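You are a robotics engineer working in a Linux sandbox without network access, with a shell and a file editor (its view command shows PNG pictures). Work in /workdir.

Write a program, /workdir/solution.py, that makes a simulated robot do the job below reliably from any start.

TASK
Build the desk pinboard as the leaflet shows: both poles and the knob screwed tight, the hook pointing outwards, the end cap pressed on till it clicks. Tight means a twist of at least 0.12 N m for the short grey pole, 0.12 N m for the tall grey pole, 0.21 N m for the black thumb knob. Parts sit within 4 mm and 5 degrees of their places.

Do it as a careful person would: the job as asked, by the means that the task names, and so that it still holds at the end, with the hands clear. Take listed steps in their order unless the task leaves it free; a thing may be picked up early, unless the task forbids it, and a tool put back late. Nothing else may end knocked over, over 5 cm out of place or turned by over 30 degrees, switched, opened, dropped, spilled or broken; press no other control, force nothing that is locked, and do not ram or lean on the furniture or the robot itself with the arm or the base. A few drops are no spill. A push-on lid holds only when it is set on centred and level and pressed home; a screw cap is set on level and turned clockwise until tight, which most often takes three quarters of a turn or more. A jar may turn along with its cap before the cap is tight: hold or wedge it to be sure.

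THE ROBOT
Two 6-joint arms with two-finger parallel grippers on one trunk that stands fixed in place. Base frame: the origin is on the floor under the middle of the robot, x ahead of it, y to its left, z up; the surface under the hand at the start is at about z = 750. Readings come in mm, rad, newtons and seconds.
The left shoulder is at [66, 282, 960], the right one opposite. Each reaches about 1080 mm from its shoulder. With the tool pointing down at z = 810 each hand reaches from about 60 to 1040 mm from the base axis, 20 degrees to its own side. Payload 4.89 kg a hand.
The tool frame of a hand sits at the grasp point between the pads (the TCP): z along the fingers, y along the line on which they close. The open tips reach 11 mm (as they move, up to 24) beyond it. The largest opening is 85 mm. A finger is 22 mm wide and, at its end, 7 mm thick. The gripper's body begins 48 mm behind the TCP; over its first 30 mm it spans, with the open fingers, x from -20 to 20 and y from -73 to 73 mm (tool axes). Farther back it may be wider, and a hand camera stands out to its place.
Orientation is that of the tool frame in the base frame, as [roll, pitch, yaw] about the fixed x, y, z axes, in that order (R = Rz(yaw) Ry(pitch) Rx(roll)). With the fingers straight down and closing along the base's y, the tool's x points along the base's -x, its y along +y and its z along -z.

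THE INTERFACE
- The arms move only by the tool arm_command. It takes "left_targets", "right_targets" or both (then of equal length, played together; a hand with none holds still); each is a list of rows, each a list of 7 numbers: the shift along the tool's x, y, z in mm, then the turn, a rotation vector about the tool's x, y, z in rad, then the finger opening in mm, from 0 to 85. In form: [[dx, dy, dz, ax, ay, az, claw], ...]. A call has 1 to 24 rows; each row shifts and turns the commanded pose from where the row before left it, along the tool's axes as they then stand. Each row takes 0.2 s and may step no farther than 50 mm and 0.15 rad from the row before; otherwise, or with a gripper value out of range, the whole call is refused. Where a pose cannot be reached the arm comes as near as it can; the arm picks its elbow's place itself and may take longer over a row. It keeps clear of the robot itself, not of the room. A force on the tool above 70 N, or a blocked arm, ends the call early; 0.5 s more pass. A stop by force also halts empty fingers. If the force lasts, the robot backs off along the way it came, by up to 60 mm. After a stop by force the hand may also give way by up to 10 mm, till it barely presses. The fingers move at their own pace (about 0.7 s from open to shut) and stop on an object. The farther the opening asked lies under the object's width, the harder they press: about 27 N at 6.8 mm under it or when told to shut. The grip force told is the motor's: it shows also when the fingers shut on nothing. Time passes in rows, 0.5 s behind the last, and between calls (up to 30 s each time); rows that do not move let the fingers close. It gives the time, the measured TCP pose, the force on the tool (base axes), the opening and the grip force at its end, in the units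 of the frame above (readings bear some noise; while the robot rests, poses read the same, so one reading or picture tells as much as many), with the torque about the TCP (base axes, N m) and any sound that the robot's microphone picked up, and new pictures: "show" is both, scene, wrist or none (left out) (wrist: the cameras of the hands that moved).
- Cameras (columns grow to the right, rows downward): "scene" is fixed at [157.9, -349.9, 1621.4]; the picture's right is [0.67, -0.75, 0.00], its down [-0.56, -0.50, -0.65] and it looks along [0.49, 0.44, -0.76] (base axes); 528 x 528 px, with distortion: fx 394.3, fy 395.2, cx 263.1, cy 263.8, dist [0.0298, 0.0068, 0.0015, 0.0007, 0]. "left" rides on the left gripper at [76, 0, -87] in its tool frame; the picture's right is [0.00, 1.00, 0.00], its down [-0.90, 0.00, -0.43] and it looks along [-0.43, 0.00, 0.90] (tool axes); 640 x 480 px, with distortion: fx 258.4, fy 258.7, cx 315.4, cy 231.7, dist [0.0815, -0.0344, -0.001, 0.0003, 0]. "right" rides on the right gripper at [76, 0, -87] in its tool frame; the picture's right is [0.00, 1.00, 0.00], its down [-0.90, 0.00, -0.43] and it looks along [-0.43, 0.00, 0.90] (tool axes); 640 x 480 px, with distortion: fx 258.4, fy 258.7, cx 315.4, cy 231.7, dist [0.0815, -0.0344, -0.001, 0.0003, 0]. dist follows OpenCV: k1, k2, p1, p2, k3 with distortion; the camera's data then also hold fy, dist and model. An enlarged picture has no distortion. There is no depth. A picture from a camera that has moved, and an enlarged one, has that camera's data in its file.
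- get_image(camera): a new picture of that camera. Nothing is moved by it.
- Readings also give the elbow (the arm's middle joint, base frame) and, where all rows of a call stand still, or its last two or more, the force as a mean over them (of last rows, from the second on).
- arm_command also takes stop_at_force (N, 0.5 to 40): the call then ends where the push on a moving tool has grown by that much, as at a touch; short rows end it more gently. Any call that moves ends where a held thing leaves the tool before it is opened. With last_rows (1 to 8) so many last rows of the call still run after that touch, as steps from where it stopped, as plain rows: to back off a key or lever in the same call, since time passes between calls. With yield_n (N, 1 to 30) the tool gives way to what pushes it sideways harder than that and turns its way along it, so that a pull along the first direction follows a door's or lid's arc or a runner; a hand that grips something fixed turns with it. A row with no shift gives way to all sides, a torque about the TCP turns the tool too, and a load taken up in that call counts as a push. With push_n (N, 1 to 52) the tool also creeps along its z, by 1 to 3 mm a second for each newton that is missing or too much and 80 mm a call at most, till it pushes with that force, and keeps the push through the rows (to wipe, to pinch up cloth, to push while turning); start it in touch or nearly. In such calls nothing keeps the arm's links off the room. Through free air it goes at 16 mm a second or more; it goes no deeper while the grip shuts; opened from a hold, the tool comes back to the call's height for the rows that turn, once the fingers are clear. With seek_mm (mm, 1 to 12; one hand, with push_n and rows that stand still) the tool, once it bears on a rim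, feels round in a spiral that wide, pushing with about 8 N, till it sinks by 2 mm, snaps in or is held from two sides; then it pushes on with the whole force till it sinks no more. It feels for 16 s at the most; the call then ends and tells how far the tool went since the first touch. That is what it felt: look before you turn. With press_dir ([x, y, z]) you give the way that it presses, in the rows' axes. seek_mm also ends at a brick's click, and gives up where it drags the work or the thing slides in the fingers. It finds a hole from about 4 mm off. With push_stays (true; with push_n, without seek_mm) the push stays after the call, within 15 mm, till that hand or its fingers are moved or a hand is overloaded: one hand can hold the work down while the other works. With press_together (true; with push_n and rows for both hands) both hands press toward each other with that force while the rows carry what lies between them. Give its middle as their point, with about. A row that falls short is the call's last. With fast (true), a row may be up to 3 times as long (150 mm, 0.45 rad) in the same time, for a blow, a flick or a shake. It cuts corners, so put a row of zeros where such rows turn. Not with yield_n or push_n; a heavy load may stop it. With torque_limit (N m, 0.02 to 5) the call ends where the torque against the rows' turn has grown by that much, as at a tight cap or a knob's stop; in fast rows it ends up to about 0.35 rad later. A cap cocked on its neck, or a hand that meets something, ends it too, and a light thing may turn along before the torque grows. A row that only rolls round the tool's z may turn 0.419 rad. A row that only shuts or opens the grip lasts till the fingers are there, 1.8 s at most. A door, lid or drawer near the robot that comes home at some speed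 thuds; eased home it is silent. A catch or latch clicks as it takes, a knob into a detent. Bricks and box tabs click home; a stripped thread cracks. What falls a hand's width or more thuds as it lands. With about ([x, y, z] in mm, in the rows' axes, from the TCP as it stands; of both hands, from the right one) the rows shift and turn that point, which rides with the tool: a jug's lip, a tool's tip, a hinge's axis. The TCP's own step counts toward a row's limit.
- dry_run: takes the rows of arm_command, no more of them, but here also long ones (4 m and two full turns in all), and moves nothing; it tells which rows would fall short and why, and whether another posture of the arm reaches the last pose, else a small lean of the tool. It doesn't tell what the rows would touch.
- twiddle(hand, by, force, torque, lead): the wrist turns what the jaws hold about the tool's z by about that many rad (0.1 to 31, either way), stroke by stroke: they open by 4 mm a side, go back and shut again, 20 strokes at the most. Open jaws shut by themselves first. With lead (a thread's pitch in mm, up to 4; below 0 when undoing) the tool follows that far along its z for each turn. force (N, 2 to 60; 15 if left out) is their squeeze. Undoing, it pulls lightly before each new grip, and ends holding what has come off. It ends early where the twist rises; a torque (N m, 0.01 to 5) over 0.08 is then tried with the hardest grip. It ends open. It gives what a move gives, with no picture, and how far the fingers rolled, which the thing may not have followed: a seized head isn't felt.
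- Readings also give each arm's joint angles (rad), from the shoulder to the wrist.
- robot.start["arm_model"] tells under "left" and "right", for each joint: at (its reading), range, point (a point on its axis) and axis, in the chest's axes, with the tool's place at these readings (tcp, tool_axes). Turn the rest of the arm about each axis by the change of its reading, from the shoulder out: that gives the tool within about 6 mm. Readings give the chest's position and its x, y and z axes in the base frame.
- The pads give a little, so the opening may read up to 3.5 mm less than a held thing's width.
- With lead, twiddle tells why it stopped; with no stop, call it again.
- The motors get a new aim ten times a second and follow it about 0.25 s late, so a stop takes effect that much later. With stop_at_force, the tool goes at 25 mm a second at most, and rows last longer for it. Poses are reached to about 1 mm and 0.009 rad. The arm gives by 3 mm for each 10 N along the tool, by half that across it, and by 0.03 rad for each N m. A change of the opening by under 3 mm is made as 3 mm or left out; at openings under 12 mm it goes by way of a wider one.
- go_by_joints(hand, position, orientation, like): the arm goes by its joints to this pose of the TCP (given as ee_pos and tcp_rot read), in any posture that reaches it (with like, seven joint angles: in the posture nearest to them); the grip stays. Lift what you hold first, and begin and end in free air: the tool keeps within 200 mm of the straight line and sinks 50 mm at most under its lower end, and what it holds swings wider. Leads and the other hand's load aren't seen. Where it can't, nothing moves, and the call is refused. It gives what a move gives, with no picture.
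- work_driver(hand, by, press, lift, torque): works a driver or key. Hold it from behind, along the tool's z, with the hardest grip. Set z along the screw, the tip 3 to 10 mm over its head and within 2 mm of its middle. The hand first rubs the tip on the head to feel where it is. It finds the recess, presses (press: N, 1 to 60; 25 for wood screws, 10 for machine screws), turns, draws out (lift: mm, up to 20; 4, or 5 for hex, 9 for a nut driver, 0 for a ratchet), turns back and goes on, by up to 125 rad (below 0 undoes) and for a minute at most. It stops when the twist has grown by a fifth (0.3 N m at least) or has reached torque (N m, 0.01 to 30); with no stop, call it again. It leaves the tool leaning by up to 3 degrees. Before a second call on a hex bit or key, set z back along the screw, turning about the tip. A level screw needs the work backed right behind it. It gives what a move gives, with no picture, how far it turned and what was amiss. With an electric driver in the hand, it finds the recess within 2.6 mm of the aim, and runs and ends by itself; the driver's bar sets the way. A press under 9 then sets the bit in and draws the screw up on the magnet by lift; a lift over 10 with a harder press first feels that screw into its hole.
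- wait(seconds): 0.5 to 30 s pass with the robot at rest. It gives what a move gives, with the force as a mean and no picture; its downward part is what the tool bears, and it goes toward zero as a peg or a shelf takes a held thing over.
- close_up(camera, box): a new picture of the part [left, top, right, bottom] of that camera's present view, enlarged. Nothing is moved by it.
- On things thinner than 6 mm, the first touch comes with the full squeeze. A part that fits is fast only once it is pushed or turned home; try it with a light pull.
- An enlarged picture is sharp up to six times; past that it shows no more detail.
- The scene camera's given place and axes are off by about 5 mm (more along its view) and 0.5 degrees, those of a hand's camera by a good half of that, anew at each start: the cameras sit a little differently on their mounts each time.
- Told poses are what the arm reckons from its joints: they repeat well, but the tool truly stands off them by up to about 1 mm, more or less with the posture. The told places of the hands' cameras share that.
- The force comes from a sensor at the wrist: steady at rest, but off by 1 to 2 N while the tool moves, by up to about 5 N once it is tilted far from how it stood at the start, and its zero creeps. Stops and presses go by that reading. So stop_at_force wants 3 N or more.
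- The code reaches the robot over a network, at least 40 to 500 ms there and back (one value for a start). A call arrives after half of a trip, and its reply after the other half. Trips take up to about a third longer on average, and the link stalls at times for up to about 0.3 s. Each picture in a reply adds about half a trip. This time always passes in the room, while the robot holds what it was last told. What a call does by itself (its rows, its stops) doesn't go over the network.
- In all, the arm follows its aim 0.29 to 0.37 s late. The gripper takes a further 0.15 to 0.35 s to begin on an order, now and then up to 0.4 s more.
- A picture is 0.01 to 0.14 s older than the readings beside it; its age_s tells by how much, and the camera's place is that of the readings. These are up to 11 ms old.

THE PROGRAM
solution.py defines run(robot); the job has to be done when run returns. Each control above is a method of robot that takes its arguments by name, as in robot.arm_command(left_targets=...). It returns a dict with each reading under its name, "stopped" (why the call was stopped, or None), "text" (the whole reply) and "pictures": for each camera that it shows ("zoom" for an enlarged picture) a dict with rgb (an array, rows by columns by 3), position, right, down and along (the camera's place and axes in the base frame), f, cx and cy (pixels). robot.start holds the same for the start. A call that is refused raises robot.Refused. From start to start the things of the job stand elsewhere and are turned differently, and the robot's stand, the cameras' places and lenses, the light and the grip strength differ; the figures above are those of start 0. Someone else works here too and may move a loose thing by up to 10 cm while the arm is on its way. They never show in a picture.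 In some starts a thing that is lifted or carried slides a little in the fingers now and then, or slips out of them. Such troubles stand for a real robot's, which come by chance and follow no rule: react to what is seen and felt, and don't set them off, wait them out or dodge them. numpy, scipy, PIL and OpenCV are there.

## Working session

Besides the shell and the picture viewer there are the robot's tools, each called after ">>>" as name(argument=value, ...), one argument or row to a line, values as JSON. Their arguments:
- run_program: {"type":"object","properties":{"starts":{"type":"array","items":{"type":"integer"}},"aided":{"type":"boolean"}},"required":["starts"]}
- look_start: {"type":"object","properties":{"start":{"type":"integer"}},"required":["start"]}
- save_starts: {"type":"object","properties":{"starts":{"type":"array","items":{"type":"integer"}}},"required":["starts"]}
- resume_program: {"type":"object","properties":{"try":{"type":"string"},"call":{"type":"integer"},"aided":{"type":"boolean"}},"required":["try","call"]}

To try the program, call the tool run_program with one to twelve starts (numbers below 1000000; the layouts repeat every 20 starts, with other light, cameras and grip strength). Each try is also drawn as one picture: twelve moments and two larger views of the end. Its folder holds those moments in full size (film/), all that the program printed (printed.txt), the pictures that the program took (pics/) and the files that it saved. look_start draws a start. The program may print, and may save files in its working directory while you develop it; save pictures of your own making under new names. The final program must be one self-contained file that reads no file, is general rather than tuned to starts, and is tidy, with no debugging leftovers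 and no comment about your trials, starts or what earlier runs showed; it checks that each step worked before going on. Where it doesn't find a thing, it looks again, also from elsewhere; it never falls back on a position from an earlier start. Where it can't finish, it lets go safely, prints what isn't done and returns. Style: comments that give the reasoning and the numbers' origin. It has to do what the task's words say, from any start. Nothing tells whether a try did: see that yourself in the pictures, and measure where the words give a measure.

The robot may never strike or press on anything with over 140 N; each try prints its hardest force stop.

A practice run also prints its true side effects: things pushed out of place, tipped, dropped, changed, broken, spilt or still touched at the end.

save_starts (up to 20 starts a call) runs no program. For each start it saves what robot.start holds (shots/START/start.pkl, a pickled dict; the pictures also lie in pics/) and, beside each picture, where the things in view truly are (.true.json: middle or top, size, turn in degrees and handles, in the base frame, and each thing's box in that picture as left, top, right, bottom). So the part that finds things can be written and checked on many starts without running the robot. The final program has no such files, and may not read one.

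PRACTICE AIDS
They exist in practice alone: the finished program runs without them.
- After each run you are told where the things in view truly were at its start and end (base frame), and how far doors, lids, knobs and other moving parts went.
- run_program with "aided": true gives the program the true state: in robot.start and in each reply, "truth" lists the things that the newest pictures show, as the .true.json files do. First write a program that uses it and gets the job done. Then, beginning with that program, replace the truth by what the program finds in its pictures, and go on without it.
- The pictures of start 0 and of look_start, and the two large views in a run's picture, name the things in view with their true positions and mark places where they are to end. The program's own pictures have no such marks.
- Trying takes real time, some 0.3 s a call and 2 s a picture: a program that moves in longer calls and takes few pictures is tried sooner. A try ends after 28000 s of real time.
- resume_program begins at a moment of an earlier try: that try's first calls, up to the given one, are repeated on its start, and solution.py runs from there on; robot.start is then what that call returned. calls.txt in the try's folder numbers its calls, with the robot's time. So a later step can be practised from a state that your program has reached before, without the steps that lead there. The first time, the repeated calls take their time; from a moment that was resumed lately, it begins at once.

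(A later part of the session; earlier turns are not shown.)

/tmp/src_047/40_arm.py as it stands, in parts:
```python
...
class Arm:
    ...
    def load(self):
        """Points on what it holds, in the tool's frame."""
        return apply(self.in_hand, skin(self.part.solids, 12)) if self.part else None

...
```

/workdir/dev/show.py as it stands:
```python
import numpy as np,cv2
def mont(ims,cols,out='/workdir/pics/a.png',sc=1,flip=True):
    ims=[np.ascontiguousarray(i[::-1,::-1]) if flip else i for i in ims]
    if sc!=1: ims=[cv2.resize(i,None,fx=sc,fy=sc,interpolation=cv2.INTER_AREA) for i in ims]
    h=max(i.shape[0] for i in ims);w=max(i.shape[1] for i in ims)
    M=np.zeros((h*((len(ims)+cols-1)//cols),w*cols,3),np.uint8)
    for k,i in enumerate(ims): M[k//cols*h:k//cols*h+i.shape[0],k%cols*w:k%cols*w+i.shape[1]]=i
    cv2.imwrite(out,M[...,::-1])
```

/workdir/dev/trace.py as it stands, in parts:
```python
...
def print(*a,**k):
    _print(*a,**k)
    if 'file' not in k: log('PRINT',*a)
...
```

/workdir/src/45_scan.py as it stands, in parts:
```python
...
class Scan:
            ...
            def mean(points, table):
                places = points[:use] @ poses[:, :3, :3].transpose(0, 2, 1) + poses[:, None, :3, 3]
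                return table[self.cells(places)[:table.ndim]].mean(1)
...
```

View /workdir/runs/047_start214/film.png

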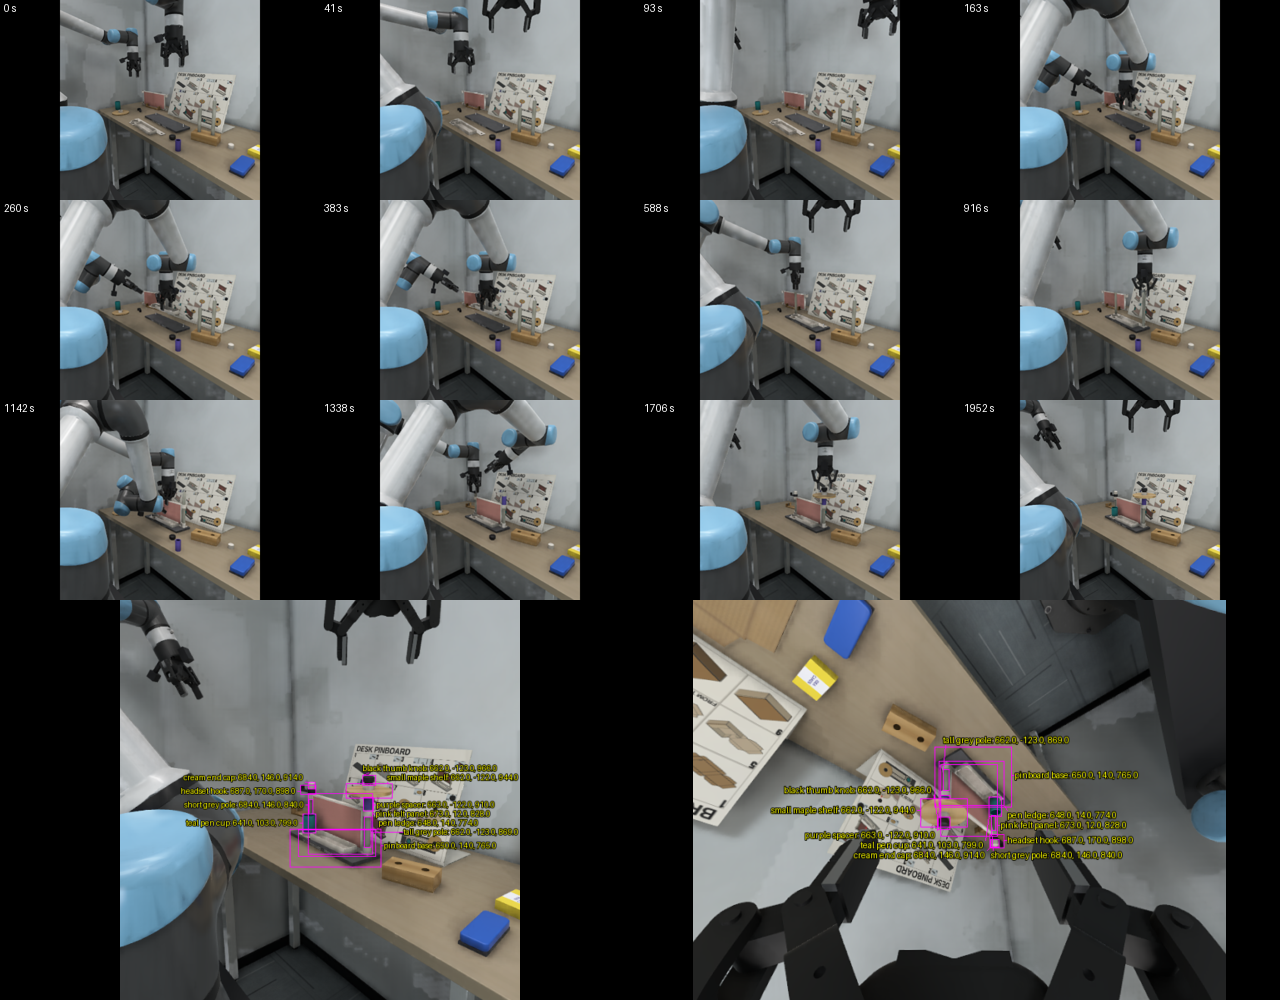

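```bash
cd /workdir && awk '{printf "%s:%s:%s  ", $1,$2,substr($4,1,5); if (NR%10==0) print ""}' runs/047_start214/calls.txt | sed -n 6,32p; ls runs/047_start214/pics | head -20; cat dev/m.py
```

```text
51:90.8:arm_c  52:90.9:close  53:93.0:arm_c  54:93.1:close  55:95.7:arm_c  56:95.8:close  57:98.9:arm_c  58:130.6:arm_c  59:134.5:arm_c  60:134.6:close  
61:137.6:arm_c  62:140.6:arm_c  63:142.6:arm_c  64:142.7:close  65:146.4:arm_c  66:148.9:arm_c  67:152.3:arm_c  68:152.4:close  69:152.6:close  70:152.8:close  
71:153.7:close  72:155.2:arm_c  73:155.3:close  74:155.5:close  75:155.7:close  76:156.5:close  77:163.0:arm_c  78:163.1:close  79:163.3:close  80:163.5:close  
81:164.4:close  82:165.8:arm_c  83:165.9:close  84:166.1:close  85:166.3:close  86:167.3:close  87:173.6:arm_c  88:173.8:close  89:173.9:close  90:174.1:close  
91:175.0:close  92:176.4:arm_c  93:176.6:close  94:176.8:close  95:176.9:close  96:177.8:close  97:183.8:arm_c  98:183.9:close  99:184.1:close  100:184.3:close  
101:185.1:close  102:186.5:arm_c  103:186.7:close  104:186.8:close  105:187.0:close  106:187.8:close  107:194.1:arm_c  108:195.2:wait  109:200.6:arm_c  110:201.6:arm_c  
111:202.7:wait  112:206.0:arm_c  113:207.9:arm_c  114:208.0:close  115:208.2:close  116:208.4:close  117:209.3:close  118:213.4:arm_c  119:213.5:close  120:213.7:close  
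121:213.9:close  122:214.6:close  123:221.2:arm_c  124:221.3:close  125:221.5:close  126:221.7:close  127:222.4:close  128:226.5:arm_c  129:226.7:close  130:226.8:close  
131:227.0:close  132:227.9:close  133:233.9:arm_c  134:234.0:close  135:234.2:close  136:234.4:close  137:235.2:close  138:239.3:arm_c  139:239.4:close  140:239.6:close  
141:239.8:close  142:240.5:close  143:246.7:arm_c  144:246.8:close  145:247.0:close  146:247.2:close  147:247.9:close  148:252.1:arm_c  149:252.2:close  150:252.4:close  
151:252.6:close  152:253.4:close  153:259.8:arm_c  154:260.9:wait  155:266.5:arm_c  156:267.4:arm_c  157:268.6:wait  158:271.9:arm_c  159:272.5:close  160:272.7:close  
161:272.9:close  162:273.7:close  163:277.0:arm_c  164:277.1:close  165:277.3:close  166:277.5:close  167:278.1:close  168:294.4:arm_c  169:294.6:close  170:294.7:close  
171:294.9:close  172:296.4:wait  173:297.6:wait  174:300.8:arm_c  175:306.3:arm_c  176:308.9:arm_c  177:309.1:close  178:311.2:arm_c  179:311.4:close  180:313.8:arm_c  
181:313.9:close  182:315.8:arm_c  183:316.0:close  184:319.1:arm_c  185:332.2:arm_c  186:335.7:arm_c  187:335.8:close  188:336.0:close  189:336.2:close  190:336.9:close  
191:339.8:arm_c  192:339.9:close  193:340.1:close  194:340.3:close  195:341.2:close  196:358.4:arm_c  197:358.5:close  198:358.7:close  199:358.9:close  200:359.8:close  
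201:362.6:arm_c  202:362.8:close  203:362.9:close  204:363.1:close  205:363.8:close  206:370.4:arm_c  207:370.5:close  208:370.7:close  209:370.9:close  210:371.6:close  
211:374.4:arm_c  212:374.6:close  213:374.8:close  214:374.9:close  215:375.8:close  216:382.6:arm_c  217:383.7:wait  218:389.3:arm_c  219:390.2:arm_c  220:391.4:wait  
221:394.7:arm_c  222:396.6:arm_c  223:396.7:close  224:396.9:close  225:397.1:close  226:398.0:close  227:402.1:arm_c  228:402.2:close  229:402.4:close  230:402.6:close  
231:403.3:close  232:409.7:arm_c  233:409.8:close  234:410.0:close  235:410.2:close  236:410.9:close  237:415.0:arm_c  238:415.1:close  239:415.3:close  240:415.5:close  
241:416.3:close  242:422.6:arm_c  243:422.8:close  244:422.9:close  245:423.1:close  246:424.0:close  247:428.1:arm_c  248:428.2:close  249:428.4:close  250:428.6:close  
251:429.4:close  252:435.6:arm_c  253:436.8:wait  254:442.3:arm_c  255:443.3:arm_c  256:444.4:wait  257:447.8:arm_c  258:450.9:arm_c  259:451.1:close  260:451.2:close  
261:451.4:close  262:452.1:close  263:454.9:arm_c  264:455.0:close  265:455.2:close  266:455.4:close  267:456.1:close  268:462.3:arm_c  269:463.4:wait  270:468.8:arm_c  
271:469.8:arm_c  272:470.9:wait  273:471.8:arm_c  274:472.9:wait  275:473.9:arm_c  276:475.0:wait  277:477.2:arm_c  278:479.0:arm_c  279:480.5:arm_c  280:482.1:arm_c  
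281:483.7:arm_c  282:486.8:arm_c  283:490.6:arm_c  284:492.4:arm_c  285:495.4:arm_c  286:495.5:close  287:495.7:close  288:495.9:close  289:496.7:close  290:501.4:arm_c  
291:501.6:close  292:501.7:close  293:501.9:close  294:502.7:close  295:509.1:arm_c  296:510.8:arm_c  297:513.0:arm_c  298:516.6:arm_c  299:516.8:close  300:518.1:arm_c  
301:520.8:arm_c  302:522.6:arm_c  303:524.6:arm_c  304:529.5:arm_c  305:533.4:arm_c  306:533.5:close  307:533.7:close  308:534.7:close  309:538.0:arm_c  310:538.1:close  
311:538.3:close  312:539.3:close  313:541.6:arm_c  314:541.7:close  315:541.9:close  316:543.0:close  317:546.3:arm_c  318:546.4:close  319:546.6:close  320:547.5:close  
000_left.json
000_left.png
000_right.json
000_right.png
000_scene.json
000_scene.png
006_zoom.json
006_zoom.png
007_zoom.json
007_zoom.png
012_zoom.json
012_zoom.png
014_zoom.json
014_zoom.png
017_zoom.json
017_zoom.png
019_zoom.json
019_zoom.png
024_zoom.json
024_zoom.png
import sys,glob,cv2
sys.path.insert(0,'/workdir/dev')
from show import mont
run=sys.argv[1]; cols=int(sys.argv[2]); sc=float(sys.argv[3])
fs=[f for p in sys.argv[4:] for f in sorted(glob.glob(f'/workdir/runs/{run}/v{p}*.jpg' if not p.isdigit() else f'/workdir/runs/{run}/v{int(p):03d}*.jpg'))]
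ims=[]
for f in fs:
    im=cv2.imread(f)[...,::-1].copy(); cv2.putText(im,f.split('/')[-1][:-4],(5,20),0,0.7,(255,255,0),2); ims.append(im)
mont(ims,cols,sc=sc,flip=False)
```

```bash
cd /workdir && cat > dev/pm.py <<'EOF'
"""montage of a run's own pictures by call number: pm.py RUN cols scale call..."""
import sys,glob,cv2
sys.path.insert(0,'/workdir/dev')
from show import mont
run=sys.argv[1]; cols=int(sys.argv[2]); sc=float(sys.argv[3])
ims=[]
for p in sys.argv[4:]:
    for f in sorted(glob.glob(f'/workdir/runs/{run}/pics/{int(p):03d}_*.png')):
        im=cv2.imread(f)[...,::-1].copy(); im=cv2.resize(im,(640,480)); cv2.putText(im,f.split('/')[-1][:-4],(5,20),0,0.7,(255,255,0),2); ims.append(im)
mont(ims,cols,sc=sc,flip=False)
EOF
python dev/pm.py 047_start214 4 0.6 99 100 101 102 104 105 106 107 145 146 147 148 150 151 152 153 170 171 172; cat runs/047_start214/pics/100_zoom.json | head -40
```

```text
cat: runs/047_start214/pics/100_zoom.json: No such file or directory
```

View /workdir/pics/a.png

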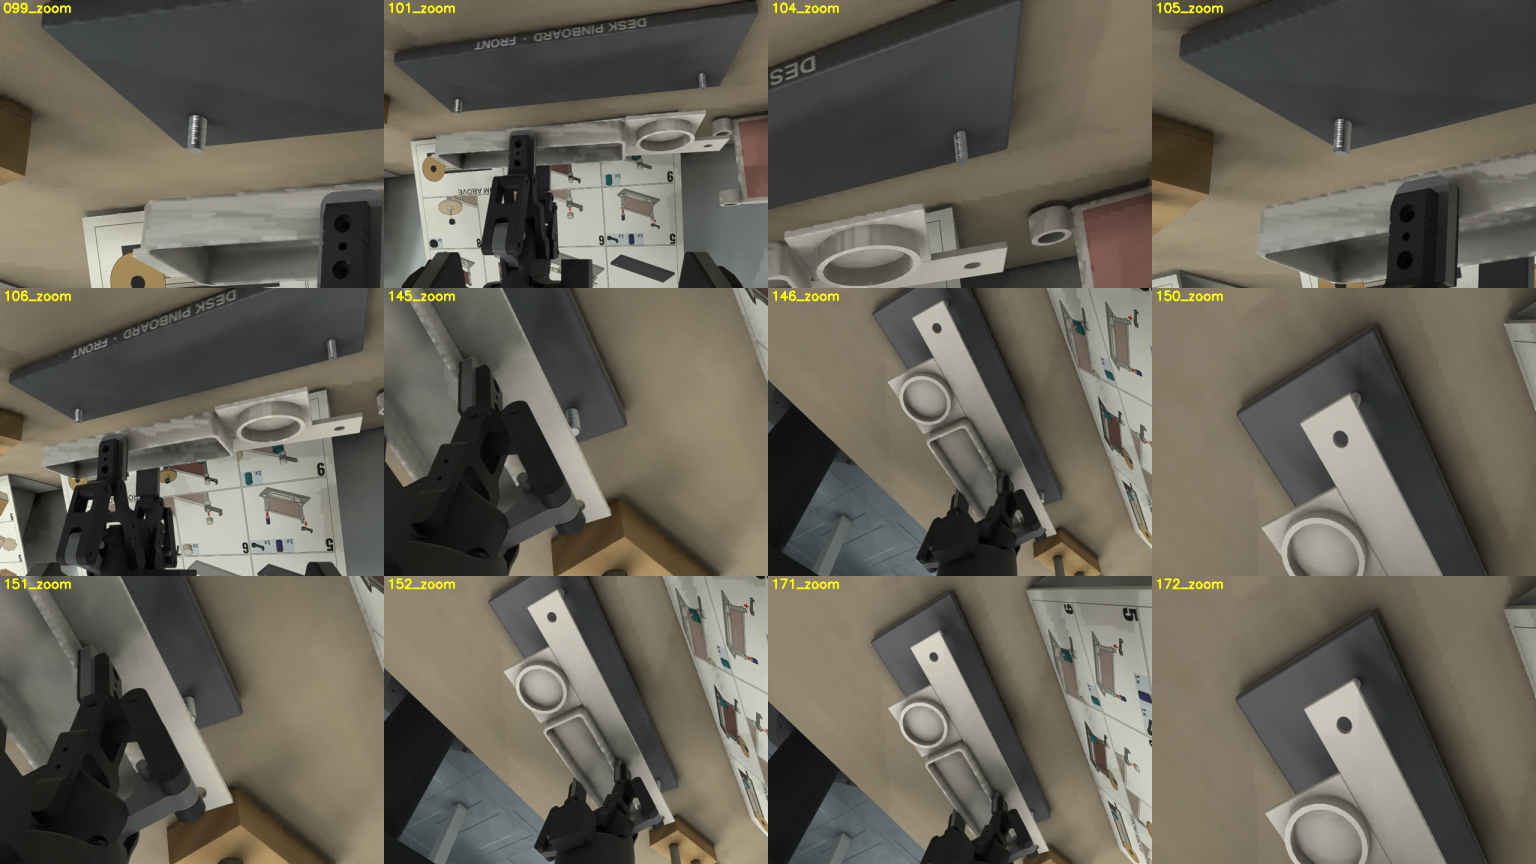

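>>> run_program(
  starts=[200,201,202,203,204,205],
)

```text
start 200: the program ran to its end; ended at 1608 s after 596 calls; force stops 0; side effects: none; picture: runs/048_start200/film.png
truly, at the start (base frame, mm): pinboard base middle [666.0, -25.0, 765.0], turned -89.0 degrees; pen ledge middle [519.0, 93.0, 760.0], turned -87.0 degrees; pink felt panel middle [776.0, 353.0, 816.0], turned -89.0 degrees; headset hook middle [889.0, 271.0, 761.0], turned 86.0 degrees; purple spacer middle [492.0, -196.0, 772.0], turned 110.0 degrees; small maple shelf middle [565.0, 354.0, 761.0], turned -70.0 degrees; teal pen cup middle [641.0, 504.0, 781.0], turned -143.0 degrees; short grey pole middle [654.0, -265.0, 828.0], turned -85.0 degrees; tall grey pole middle [660.0, -328.0, 857.0], turned -85.0 degrees; cream end cap middle [561.0, -156.0, 760.0], turned -77.0 degrees; black thumb knob middle [505.0, -131.0, 760.0], turned 168.0 degrees; pole block middle [657.0, -297.0, 768.0], turned -85.0 degrees; pinboard leaflet middle [817.0, -101.0, 895.0], turned -92.0 degrees; panel rest middle [776.0, 353.0, 764.0], turned -89.0 degrees; board wiper middle [560.0, -485.0, 760.0], turned 4.0 degrees
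truly, at the end (base frame, mm): pinboard base middle [667.0, -25.0, 765.0], turned -89.0 degrees; pen ledge middle [665.0, -25.0, 774.0], turned -88.0 degrees; pink felt panel middle [690.0, -24.0, 828.0], turned 91.0 degrees; headset hook middle [687.0, 134.0, 898.0], turned -89.0 degrees; purple spacer middle [693.0, -159.0, 910.0], turned 105.0 degrees; small maple shelf middle [694.0, -159.0, 944.0], turned -108.0 degrees; teal pen cup middle [647.0, 62.0, 799.0], turned 156.0 degrees; short grey pole middle [687.0, 111.0, 840.0], turned -16.0 degrees; tall grey pole middle [693.0, -159.0, 869.0], turned -67.0 degrees; cream end cap middle [687.0, 111.0, 914.0], turned -58.0 degrees; black thumb knob middle [693.0, -159.0, 966.0], turned 145.0 degrees
truly, parts that move: brown kit box lid flap turns from 90 (shut) to 0 (open) degrees: 0 at the start, 0 to 0 on the way, 0 at the end
The pinboard is built.

start 201: the program ran to its end; ended at 1933 s after 621 calls; force stops 0; side effects: none; picture: runs/048_start201/film.png
truly, at the start (base frame, mm): pinboard base middle [550.0, 163.0, 765.0], turned -92.0 degrees; pen ledge middle [433.0, 171.0, 760.0], turned -89.0 degrees; pink felt panel middle [557.0, 499.0, 816.0], turned -95.0 degrees; headset hook middle [453.0, 614.0, 761.0], turned 72.0 degrees; purple spacer middle [644.0, 120.0, 772.0], turned 165.0 degrees; small maple shelf middle [407.0, 452.0, 761.0], turned -50.0 degrees; teal pen cup middle [722.0, 462.0, 781.0], turned -172.0 degrees; short grey pole middle [517.0, -201.0, 828.0], turned -70.0 degrees; tall grey pole middle [539.0, -261.0, 857.0], turned -70.0 degrees; cream end cap middle [562.0, -44.0, 760.0], turned 51.0 degrees; black thumb knob middle [547.0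, -110.0, 760.0], turned 5.0 degrees; pinboard leaflet middle [759.0, 40.0, 895.0], turned -90.0 degrees; pole block middle [528.0, -231.0, 768.0], turned -70.0 degrees; panel rest middle [557.0, 499.0, 764.0], turned -95.0 degrees; yellow card pack middle [600.0, -385.0, 760.0], turned -6.0 degrees; board wiper middle [460.0, -385.0, 760.0], turned 4.0 degrees
truly, at the end (base frame, mm): pinboard base middle [550.0, 163.0, 765.0], turned -92.0 degrees; pen ledge middle [548.0, 163.0, 774.0], turned -91.0 degrees; pink felt panel middle [573.0, 162.0, 828.0], turned 88.0 degrees; headset hook middle [578.0, 321.0, 898.0], turned -90.0 degrees; purple spacer middle [570.0, 28.0, 910.0], turned 97.0 degrees; small maple shelf middle [570.0, 28.0, 944.0], turned -112.0 degrees; teal pen cup middle [534.0, 251.0, 799.0], turned -165.0 degrees; short grey pole middle [577.0, 298.0, 840.0], turned -33.0 degrees; tall grey pole middle [569.0, 28.0, 869.0], turned -61.0 degrees; cream end cap middle [577.0, 298.0, 914.0], turned 103.0 degrees; black thumb knob middle [569.0, 28.0, 966.0], turned -3.0 degrees; board wiper middle [460.0, -385.0, 760.0], turned 4.0 degrees
truly, parts that move: brown kit box lid flap turns from 90 (shut) to 0 (open) degrees: 0 at the start, 0 to 0 on the way, 0 at the end
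Setback: the cup is no longer where it was
The pinboard is built.

start 202: the program ran to its end; ended at 1888 s after 637 calls; force stops 0; side effects: none; picture: runs/048_start202/film.png
truly, at the start (base frame, mm): pinboard base middle [570.0, 43.0, 765.0], turned -90.0 degrees; pen ledge middle [408.0, 71.0, 760.0], turned -90.0 degrees; pink felt panel middle [699.0, 357.0, 816.0], turned -93.0 degrees; headset hook middle [611.0, 403.0, 761.0], turned -129.0 degrees; purple spacer middle [721.0, -380.0, 772.0], turned -80.0 degrees; small maple shelf middle [453.0, 311.0, 761.0], turned 16.0 degrees; teal pen cup middle [588.0, 490.0, 781.0], turned -78.0 degrees; short grey pole middle [558.0, -287.0, 828.0], turned -97.0 degrees; tall grey pole middle [550.0, -351.0, 857.0], turned -97.0 degrees; cream end cap middle [574.0, -160.0, 760.0], turned -55.0 degrees; black thumb knob middle [489.0, -167.0, 760.0], turned 169.0 degrees; panel rest middle [699.0, 357.0, 764.0], turned -93.0 degrees; pinboard leaflet middle [739.0, -115.0, 895.0], turned -90.0 degrees; pole block middle [554.0, -319.0, 768.0], turned -97.0 degrees; board wiper middle [460.0, -485.0, 760.0], turned 4.0 degrees; yellow card pack middle [600.0, -485.0, 760.0], turned -6.0 degrees
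truly, at the end (base frame, mm): pinboard base middle [571.0, 43.0, 765.0], turned -90.0 degrees; pen ledge middle [568.0, 43.0, 774.0], turned -90.0 degrees; pink felt panel middle [594.0, 44.0, 828.0], turned 90.0 degrees; headset hook middle [594.0, 202.0, 898.0], turned -90.0 degrees; purple spacer middle [595.0, -91.0, 910.0], turned -18.0 degrees; small maple shelf middle [595.0, -92.0, 944.0], turned -7.0 degrees; teal pen cup middle [553.0, 131.0, 799.0], turned -145.0 degrees; short grey pole middle [593.0, 179.0, 840.0], turned -89.0 degrees; tall grey pole middle [594.0, -92.0, 869.0], turned -85.0 degrees; cream end cap middle [593.0, 179.0, 914.0], turned -10.0 degrees; black thumb knob middle [594.0, -92.0, 966.0], turned 148.0 degrees
truly, parts that move: brown kit box lid turns from 90 (shut) to 0 (open) degrees: 0 at the start, 0 to 0 on the way, 0 at the end; brown kit box lid flap turns from 90 (shut) to 0 (open) degrees: 0 at the start, 0 to 0 on the way, 0 at the end
The pinboard is built.

start 203: the program ran to its end; ended at 1798 s after 611 calls; force stops 0; side effects: none; picture: runs/048_start203/film.png
truly, at the start (base frame, mm): pinboard base middle [689.0, -26.0, 765.0], turned -80.0 degrees; pen ledge middle [530.0, -54.0, 760.0], turned -84.0 degrees; pink felt panel middle [748.0, 347.0, 816.0], turned -100.0 degrees; headset hook middle [549.0, 497.0, 761.0], turned -86.0 degrees; purple spacer middle [548.0, -284.0, 772.0], turned -7.0 degrees; small maple shelf middle [573.0, 361.0, 761.0], turned 63.0 degrees; teal pen cup middle [872.0, 237.0, 781.0], turned 176.0 degrees; short grey pole middle [685.0, -263.0, 828.0], turned -90.0 degrees; tall grey pole middle [685.0, -327.0, 857.0], turned -90.0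 degrees; cream end cap middle [577.0, -332.0, 760.0], turned -85.0 degrees; black thumb knob middle [756.0, -368.0, 760.0], turned 64.0 degrees; pole block middle [685.0, -295.0, 768.0], turned -90.0 degrees; yellow card pack middle [700.0, -485.0, 760.0], turned -6.0 degrees; board wiper middle [560.0, -485.0, 760.0], turned 4.0 degrees; pinboard leaflet middle [859.0, -60.0, 895.0], turned -90.0 degrees; panel rest middle [748.0, 347.0, 764.0], turned -100.0 degrees
truly, at the end (base frame, mm): pinboard base middle [690.0, -26.0, 765.0], turned -80.0 degrees; pen ledge middle [688.0, -26.0, 774.0], turned -80.0 degrees; pink felt panel middle [713.0, -22.0, 828.0], turned 100.0 degrees; headset hook middle [683.0, 134.0, 898.0], turned -78.0 degrees; purple spacer middle [737.0, -155.0, 910.0], turned 25.0 degrees; small maple shelf middle [738.0, -155.0, 944.0], turned 17.0 degrees; teal pen cup middle [659.0, 58.0, 799.0], turned -177.0 degrees; short grey pole middle [689.0, 111.0, 840.0], turned -111.0 degrees; tall grey pole middle [737.0, -155.0, 869.0], turned -87.0 degrees; cream end cap middle [689.0, 111.0, 914.0], turned -58.0 degrees; black thumb knob middle [737.0, -155.0, 966.0], turned 67.0 degrees
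truly, parts that move: brown kit box lid flap turns from 90 (shut) to 0 (open) degrees: 0 at the start, 0 to 0 on the way, 0 at the end; brown kit box left lid wing turns from 90 (shut) to 0 (open) degrees: 0 at the start, 0 to 0 on the way, 0 at the end; brown kit box right lid wing turns from 90 (shut) to 0 (open) degrees: 0 at the start, 0 to 0 on the way, 0 at the end
The pinboard is built.

start 204: the program ran to its end; ended at 1738 s after 599 calls; force stops 0; side effects: none; picture: runs/048_start204/film.png
truly, at the start (base frame, mm): pinboard base middle [766.0, 142.0, 765.0], turned -87.0 degrees; pen ledge middle [623.0, 181.0, 760.0], turned 96.0 degrees; pink felt panel middle [932.0, 429.0, 816.0], turned -96.0 degrees; headset hook middle [668.0, 553.0, 761.0], turned 7.0 degrees; purple spacer middle [636.0, -39.0, 772.0], turned -50.0 degrees; small maple shelf middle [671.0, 423.0, 761.0], turned -81.0 degrees; teal pen cup middle [787.0, 543.0, 781.0], turned 108.0 degrees; short grey pole middle [789.0, -104.0, 828.0], turned -75.0 degrees; tall grey pole middle [806.0, -166.0, 857.0], turned -75.0 degrees; cream end cap middle [708.0, -155.0, 760.0], turned 85.0 degrees; black thumb knob middle [727.0, -274.0, 760.0], turned 68.0 degrees; panel rest middle [932.0, 429.0, 764.0], turned -96.0 degrees; pole block middle [798.0, -135.0, 768.0], turned -75.0 degrees; pinboard leaflet middle [947.0, 42.0, 895.0], turned -94.0 degrees; board wiper middle [660.0, -385.0, 760.0], turned 4.0 degrees
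truly, at the end (base frame, mm): pinboard base middle [767.0, 142.0, 765.0], turned -87.0 degrees; pen ledge middle [763.0, 141.0, 774.0], turned -87.0 degrees; pink felt panel middle [790.0, 143.0, 828.0], turned 93.0 degrees; headset hook middle [781.0, 301.0, 898.0], turned -87.0 degrees; purple spacer middle [797.0, 8.0, 910.0], turned -39.0 degrees; small maple shelf middle [798.0, 8.0, 944.0], turned -114.0 degrees; teal pen cup middle [744.0, 228.0, 799.0], turned 89.0 degrees; short grey pole middle [782.0, 278.0, 840.0], turned -46.0 degrees; tall grey pole middle [797.0, 8.0, 869.0], turned -80.0 degrees; cream end cap middle [782.0, 278.0, 914.0], turned 122.0 degrees; black thumb knob middle [797.0, 8.0, 966.0], turned 58.0 degrees
truly, parts that move: brown kit box lid flap turns from 90 (shut) to 0 (open) degrees: 0 at the start, 0 to 0 on the way, 0 at the end; brown kit box lid turns from 90 (shut) to 0 (open) degrees: 0 at the start, 0 to 0 on the way, 0 at the end
The pinboard is built.

start 205: the program ran to its end; ended at 1796 s after 627 calls; force stops 0; side effects: none; picture: runs/048_start205/film.png
truly, at the start (base frame, mm): pinboard base middle [648.0, 74.0, 765.0], turned -90.0 degrees; pen ledge middle [529.0, 60.0, 760.0], turned -87.0 degrees; pink felt panel middle [828.0, 332.0, 816.0], turned -95.0 degrees; headset hook middle [690.0, 345.0, 761.0], turned -104.0 degrees; purple spacer middle [737.0, -130.0, 772.0], turned 174.0 degrees; small maple shelf middle [537.0, 348.0, 761.0], turned -10.0 degrees; teal pen cup middle [550.0, 510.0, 781.0], turned 102.0 degrees; short grey pole middle [679.0, -260.0, 828.0], turned -77.0 degrees; tall grey pole middle [693.0, -323.0, 857.0], turned -77.0 degrees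; cream end cap middle [550.0, -348.0, 760.0], turned -154.0 degrees; black thumb knob middle [570.0, -160.0, 760.0], turned -142.0 degrees; pinboard leaflet middle [845.0, -133.0, 895.0], turned -91.0 degrees; pole block middle [686.0, -291.0, 768.0], turned -77.0 degrees; panel rest middle [828.0, 332.0, 764.0], turned -95.0 degrees; yellow card pack middle [700.0, -485.0, 760.0], turned -6.0 degrees; board wiper middle [560.0, -485.0, 760.0], turned 4.0 degrees
truly, at the end (base frame, mm): pinboard base middle [649.0, 74.0, 765.0], turned -90.0 degrees; pen ledge middle [646.0, 74.0, 774.0], turned -90.0 degrees; pink felt panel middle [671.0, 75.0, 828.0], turned 90.0 degrees; headset hook middle [671.0, 233.0, 898.0], turned -91.0 degrees; purple spacer middle [673.0, -60.0, 910.0], turned 172.0 degrees; small maple shelf middle [673.0, -60.0, 944.0], turned -53.0 degrees; teal pen cup middle [632.0, 162.0, 799.0], turned 48.0 degrees; short grey pole middle [671.0, 210.0, 840.0], turned -16.0 degrees; tall grey pole middle [673.0, -60.0, 869.0], turned -65.0 degrees; cream end cap middle [671.0, 210.0, 914.0], turned -117.0 degrees; black thumb knob middle [673.0, -60.0, 966.0], turned -160.0 degrees
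truly, parts that move: brown kit box lid flap turns from 90 (shut) to 0 (open) degrees: 0 at the start, 0 to 0 on the way, 0 at the end; brown kit box left lid wing turns from 90 (shut) to 0 (open) degrees: 0 at the start, 0 to 0 on the way, 0 at the end; brown kit box lid turns from 90 (shut) to 0 (open) degrees: 0 at the start, 0 to 0 on the way, 0 at the end
Setback: the fingers did not close on the end cap
The pinboard is built.
```

```bash
cd /workdir; python - <<'EOF'
import json,glob
for s in range(20):
    for f in glob.glob(f'shots/{s}/pics/*scene*.true.json'):
        d=json.load(open(f))
        items=d if isinstance(d,list) else d.get('things',d)
        out={}
        for t in items:
            n=t.get('name')
            if n in('pink felt panel','pinboard base','pen ledge'): out[n]=t.get('turn',t.get('turned',t.get('turn_deg')))
        print(s,out)
print(json.dumps([t for t in items if 'panel' in t.get('name','')],indent=0)[:1500])
EOF
```

```text
0 {'pinboard base': None, 'pen ledge': None, 'pink felt panel': None}
1 {'pinboard base': None, 'pen ledge': None, 'pink felt panel': None}
2 {'pinboard base': None, 'pen ledge': None, 'pink felt panel': None}
3 {'pinboard base': None, 'pen ledge': None, 'pink felt panel': None}
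4 {'pinboard base': None, 'pen ledge': None, 'pink felt panel': None}
5 {'pinboard base': None, 'pen ledge': None, 'pink felt panel': None}
6 {'pinboard base': None, 'pen ledge': None, 'pink felt panel': None}
7 {'pinboard base': None, 'pen ledge': None, 'pink felt panel': None}
8 {'pinboard base': None, 'pen ledge': None, 'pink felt panel': None}
9 {'pinboard base': None, 'pen ledge': None, 'pink felt panel': None}
10 {'pinboard base': None, 'pen ledge': None, 'pink felt panel': None}
11 {'pinboard base': None, 'pen ledge': None, 'pink felt panel': None}
12 {'pinboard base': None, 'pen ledge': None, 'pink felt panel': None}
13 {'pinboard base': None, 'pen ledge': None, 'pink felt panel': None}
14 {'pinboard base': None, 'pen ledge': None, 'pink felt panel': None}
15 {'pinboard base': None, 'pen ledge': None, 'pink felt panel': None}
16 {'pinboard base': None, 'pen ledge': None, 'pink felt panel': None}
17 {'pinboard base': None, 'pen ledge': None, 'pink felt panel': None}
18 {'pinboard base': None, 'pen ledge': None, 'pink felt panel': None}
19 {'pinboard base': None, 'pen ledge': None, 'pink felt panel': None}
[
{
"name": "pink felt panel",
"centre": [
647.0,
487.0,
816.0
],
"size": [
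295.0,
25.0,
120.0
],
"yaw": -72.0,
"tilt": 0,
"foot_top_z": [
756.0,
876.0
],
"box": [
225,
221,
304,
299
]
},
{
"name": "panel rest",
"centre": [
647.0,
487.0,
764.0
],
"size": [
152.0,
56.0,
28.0
],
"yaw": -72.0,
"tilt": 0,
"foot_top_z": [
750.0,
778.0
],
"box": [
234,
268,
284,
295
]
}
]
```

View /workdir/runs/048_start205/film.png

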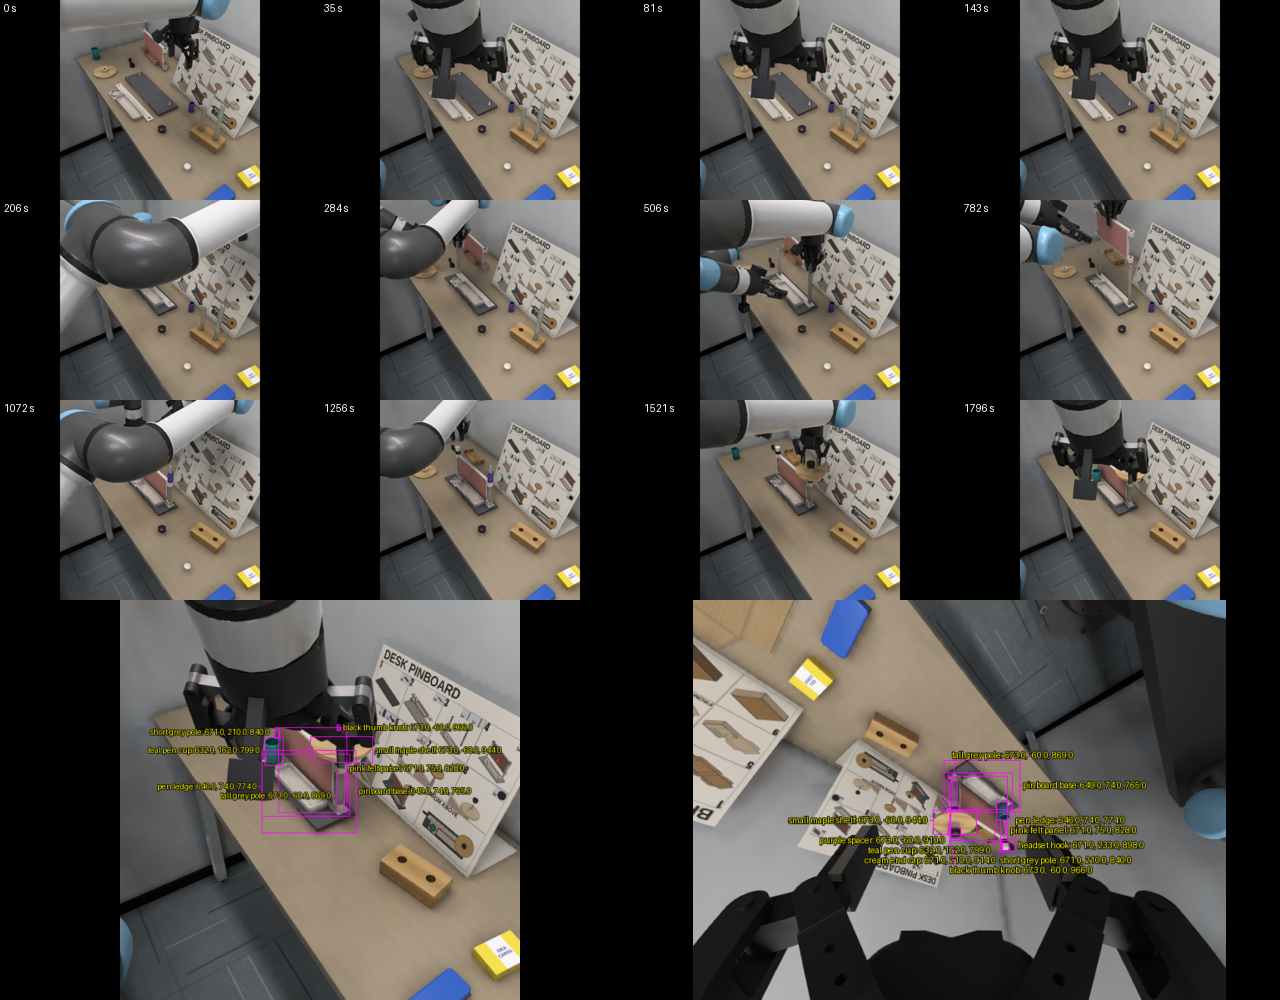

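```bash
cd /workdir && python - <<'EOF'
import json,glob
for s in range(20):
    out={}
    for f in glob.glob(f'shots/{s}/pics/*.true.json'):
        d=json.load(open(f))
        items=d if isinstance(d,list) else d.get('things',d)
        for t in items:
            n=t.get('name')
            if n in('pink felt panel','pinboard base','pen ledge'): out[n]=t.get('yaw')
    print(s,out)
EOF
python - <<'EOF'
# the pinkest close-ups of one run in which the panel was turned round
import glob,cv2,numpy as np
r=[]
for f in sorted(glob.glob('/workdir/runs/048_start205/pics/*_zoom.png')):
    im=cv2.imread(f).astype(float)
    pink=((im[...,2]>1.25*im[...,1])&(im[...,0]>0.9*im[...,1])&(im[...,2]>70)).mean()
    if pink>0.07: r.append((f.split('/')[-1][:3],round(pink,2)))
print(r)
EOF
```

```text
0 {'pinboard base': -89.0, 'pen ledge': -87.0, 'pink felt panel': -89.0}
1 {'pinboard base': -92.0, 'pen ledge': -89.0, 'pink felt panel': -95.0}
2 {'pinboard base': -90.0, 'pen ledge': -90.0, 'pink felt panel': -93.0}
3 {'pinboard base': -80.0, 'pen ledge': -84.0, 'pink felt panel': -100.0}
4 {'pinboard base': -87.0, 'pen ledge': 96.0, 'pink felt panel': -96.0}
5 {'pinboard base': -90.0, 'pen ledge': -87.0, 'pink felt panel': -95.0}
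6 {'pinboard base': -90.0, 'pen ledge': 96.0, 'pink felt panel': -72.0}
7 {'pinboard base': -86.0, 'pen ledge': -91.0, 'pink felt panel': -93.0}
8 {'pinboard base': 102.0, 'pen ledge': -88.0, 'pink felt panel': -80.0}
9 {'pinboard base': -89.0, 'pen ledge': -90.0, 'pink felt panel': -99.0}
10 {'pinboard base': 95.0, 'pen ledge': 90.0, 'pink felt panel': -99.0}
11 {'pinboard base': 85.0, 'pen ledge': -91.0, 'pink felt panel': -76.0}
12 {'pinboard base': -93.0, 'pen ledge': -90.0, 'pink felt panel': -90.0}
13 {'pinboard base': -89.0, 'pen ledge': -89.0, 'pink felt panel': -94.0}
14 {'pinboard base': -95.0, 'pen ledge': -95.0, 'pink felt panel': -85.0}
15 {'pinboard base': -82.0, 'pen ledge': -91.0, 'pink felt panel': -90.0}
16 {'pinboard base': -87.0, 'pen ledge': -95.0, 'pink felt panel': -89.0}
17 {'pinboard base': -91.0, 'pen ledge': 92.0, 'pink felt panel': -93.0}
18 {'pinboard base': -95.0, 'pen ledge': -94.0, 'pink felt panel': -98.0}
19 {'pinboard base': -89.0, 'pen ledge': -90.0, 'pink felt panel': -72.0}
[('261', np.float64(0.15)), ('262', np.float64(0.11)), ('263', np.float64(0.22)), ('274', np.float64(0.15)), ('275', np.float64(0.11)), ('276', np.float64(0.23)), ('278', np.float64(0.15)), ('279', np.float64(0.11)), ('280', np.float64(0.23)), ('290', np.float64(0.15)), ('291', np.float64(0.11)), ('293', np.float64(0.23)), ('347', np.float64(0.13)), ('348', np.float64(0.15)), ('349', np.float64(0.27)), ('395', np.float64(0.09)), ('396', np.float64(0.1)), ('407', np.float64(0.08)), ('432', np.float64(0.18)), ('433', np.float64(0.15)), ('485', np.float64(0.08)), ('486', np.float64(0.14)), ('522', np.float64(0.13)), ('523', np.float64(0.15)), ('635', np.float64(0.25)), ('636', np.float64(0.22)), ('639', np.float64(0.14)), ('640', np.float64(0.22)), ('668', np.float64(0.09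)), ('670', np.float64(0.1)), ('671', np.float64(0.12)), ('672', np.float64(0.09)), ('675', np.float64(0.1)), ('676', np.float64(0.16))]
```

```bash
cd /workdir && python - <<'EOF'
import glob,cv2,numpy as np
def pinkest(run,lo,hi,n):
    r=[]
    for f in sorted(glob.glob(f'/workdir/runs/{run}/pics/*_zoom.png')):
        k=int(f.split('/')[-1][:3])
        if lo<=k<=hi:
            im=cv2.imread(f).astype(float)
            r.append((((im[...,2]>1.25*im[...,1])&(im[...,0]>0.9*im[...,1])&(im[...,2]>70)).mean(),f))
    return [f for _,f in sorted(r,reverse=True)[:n]]
fs=[]
for run in ('048_start205','047_start214','048_start202'):
    fs+=pinkest(run,200,2000,6)[::3]
ims=[]
for f in fs:
    im=cv2.resize(cv2.imread(f),(640,480))[::-1,::-1].copy(); cv2.putText(im,f.split('/')[-3]+' '+f.split('/')[-1][:3],(5,20),0,0.7,(0,255,255),2); ims.append(im)
cv2.imwrite('pics/panel_faces.png',np.vstack([np.hstack(ims[0::2]),np.hstack(ims[1::2])]))
EOF
ls pics | head -50
```

```text
a.png
b.png
c.png
m_scene0.png
m_scene1.png
panel_faces.png
```

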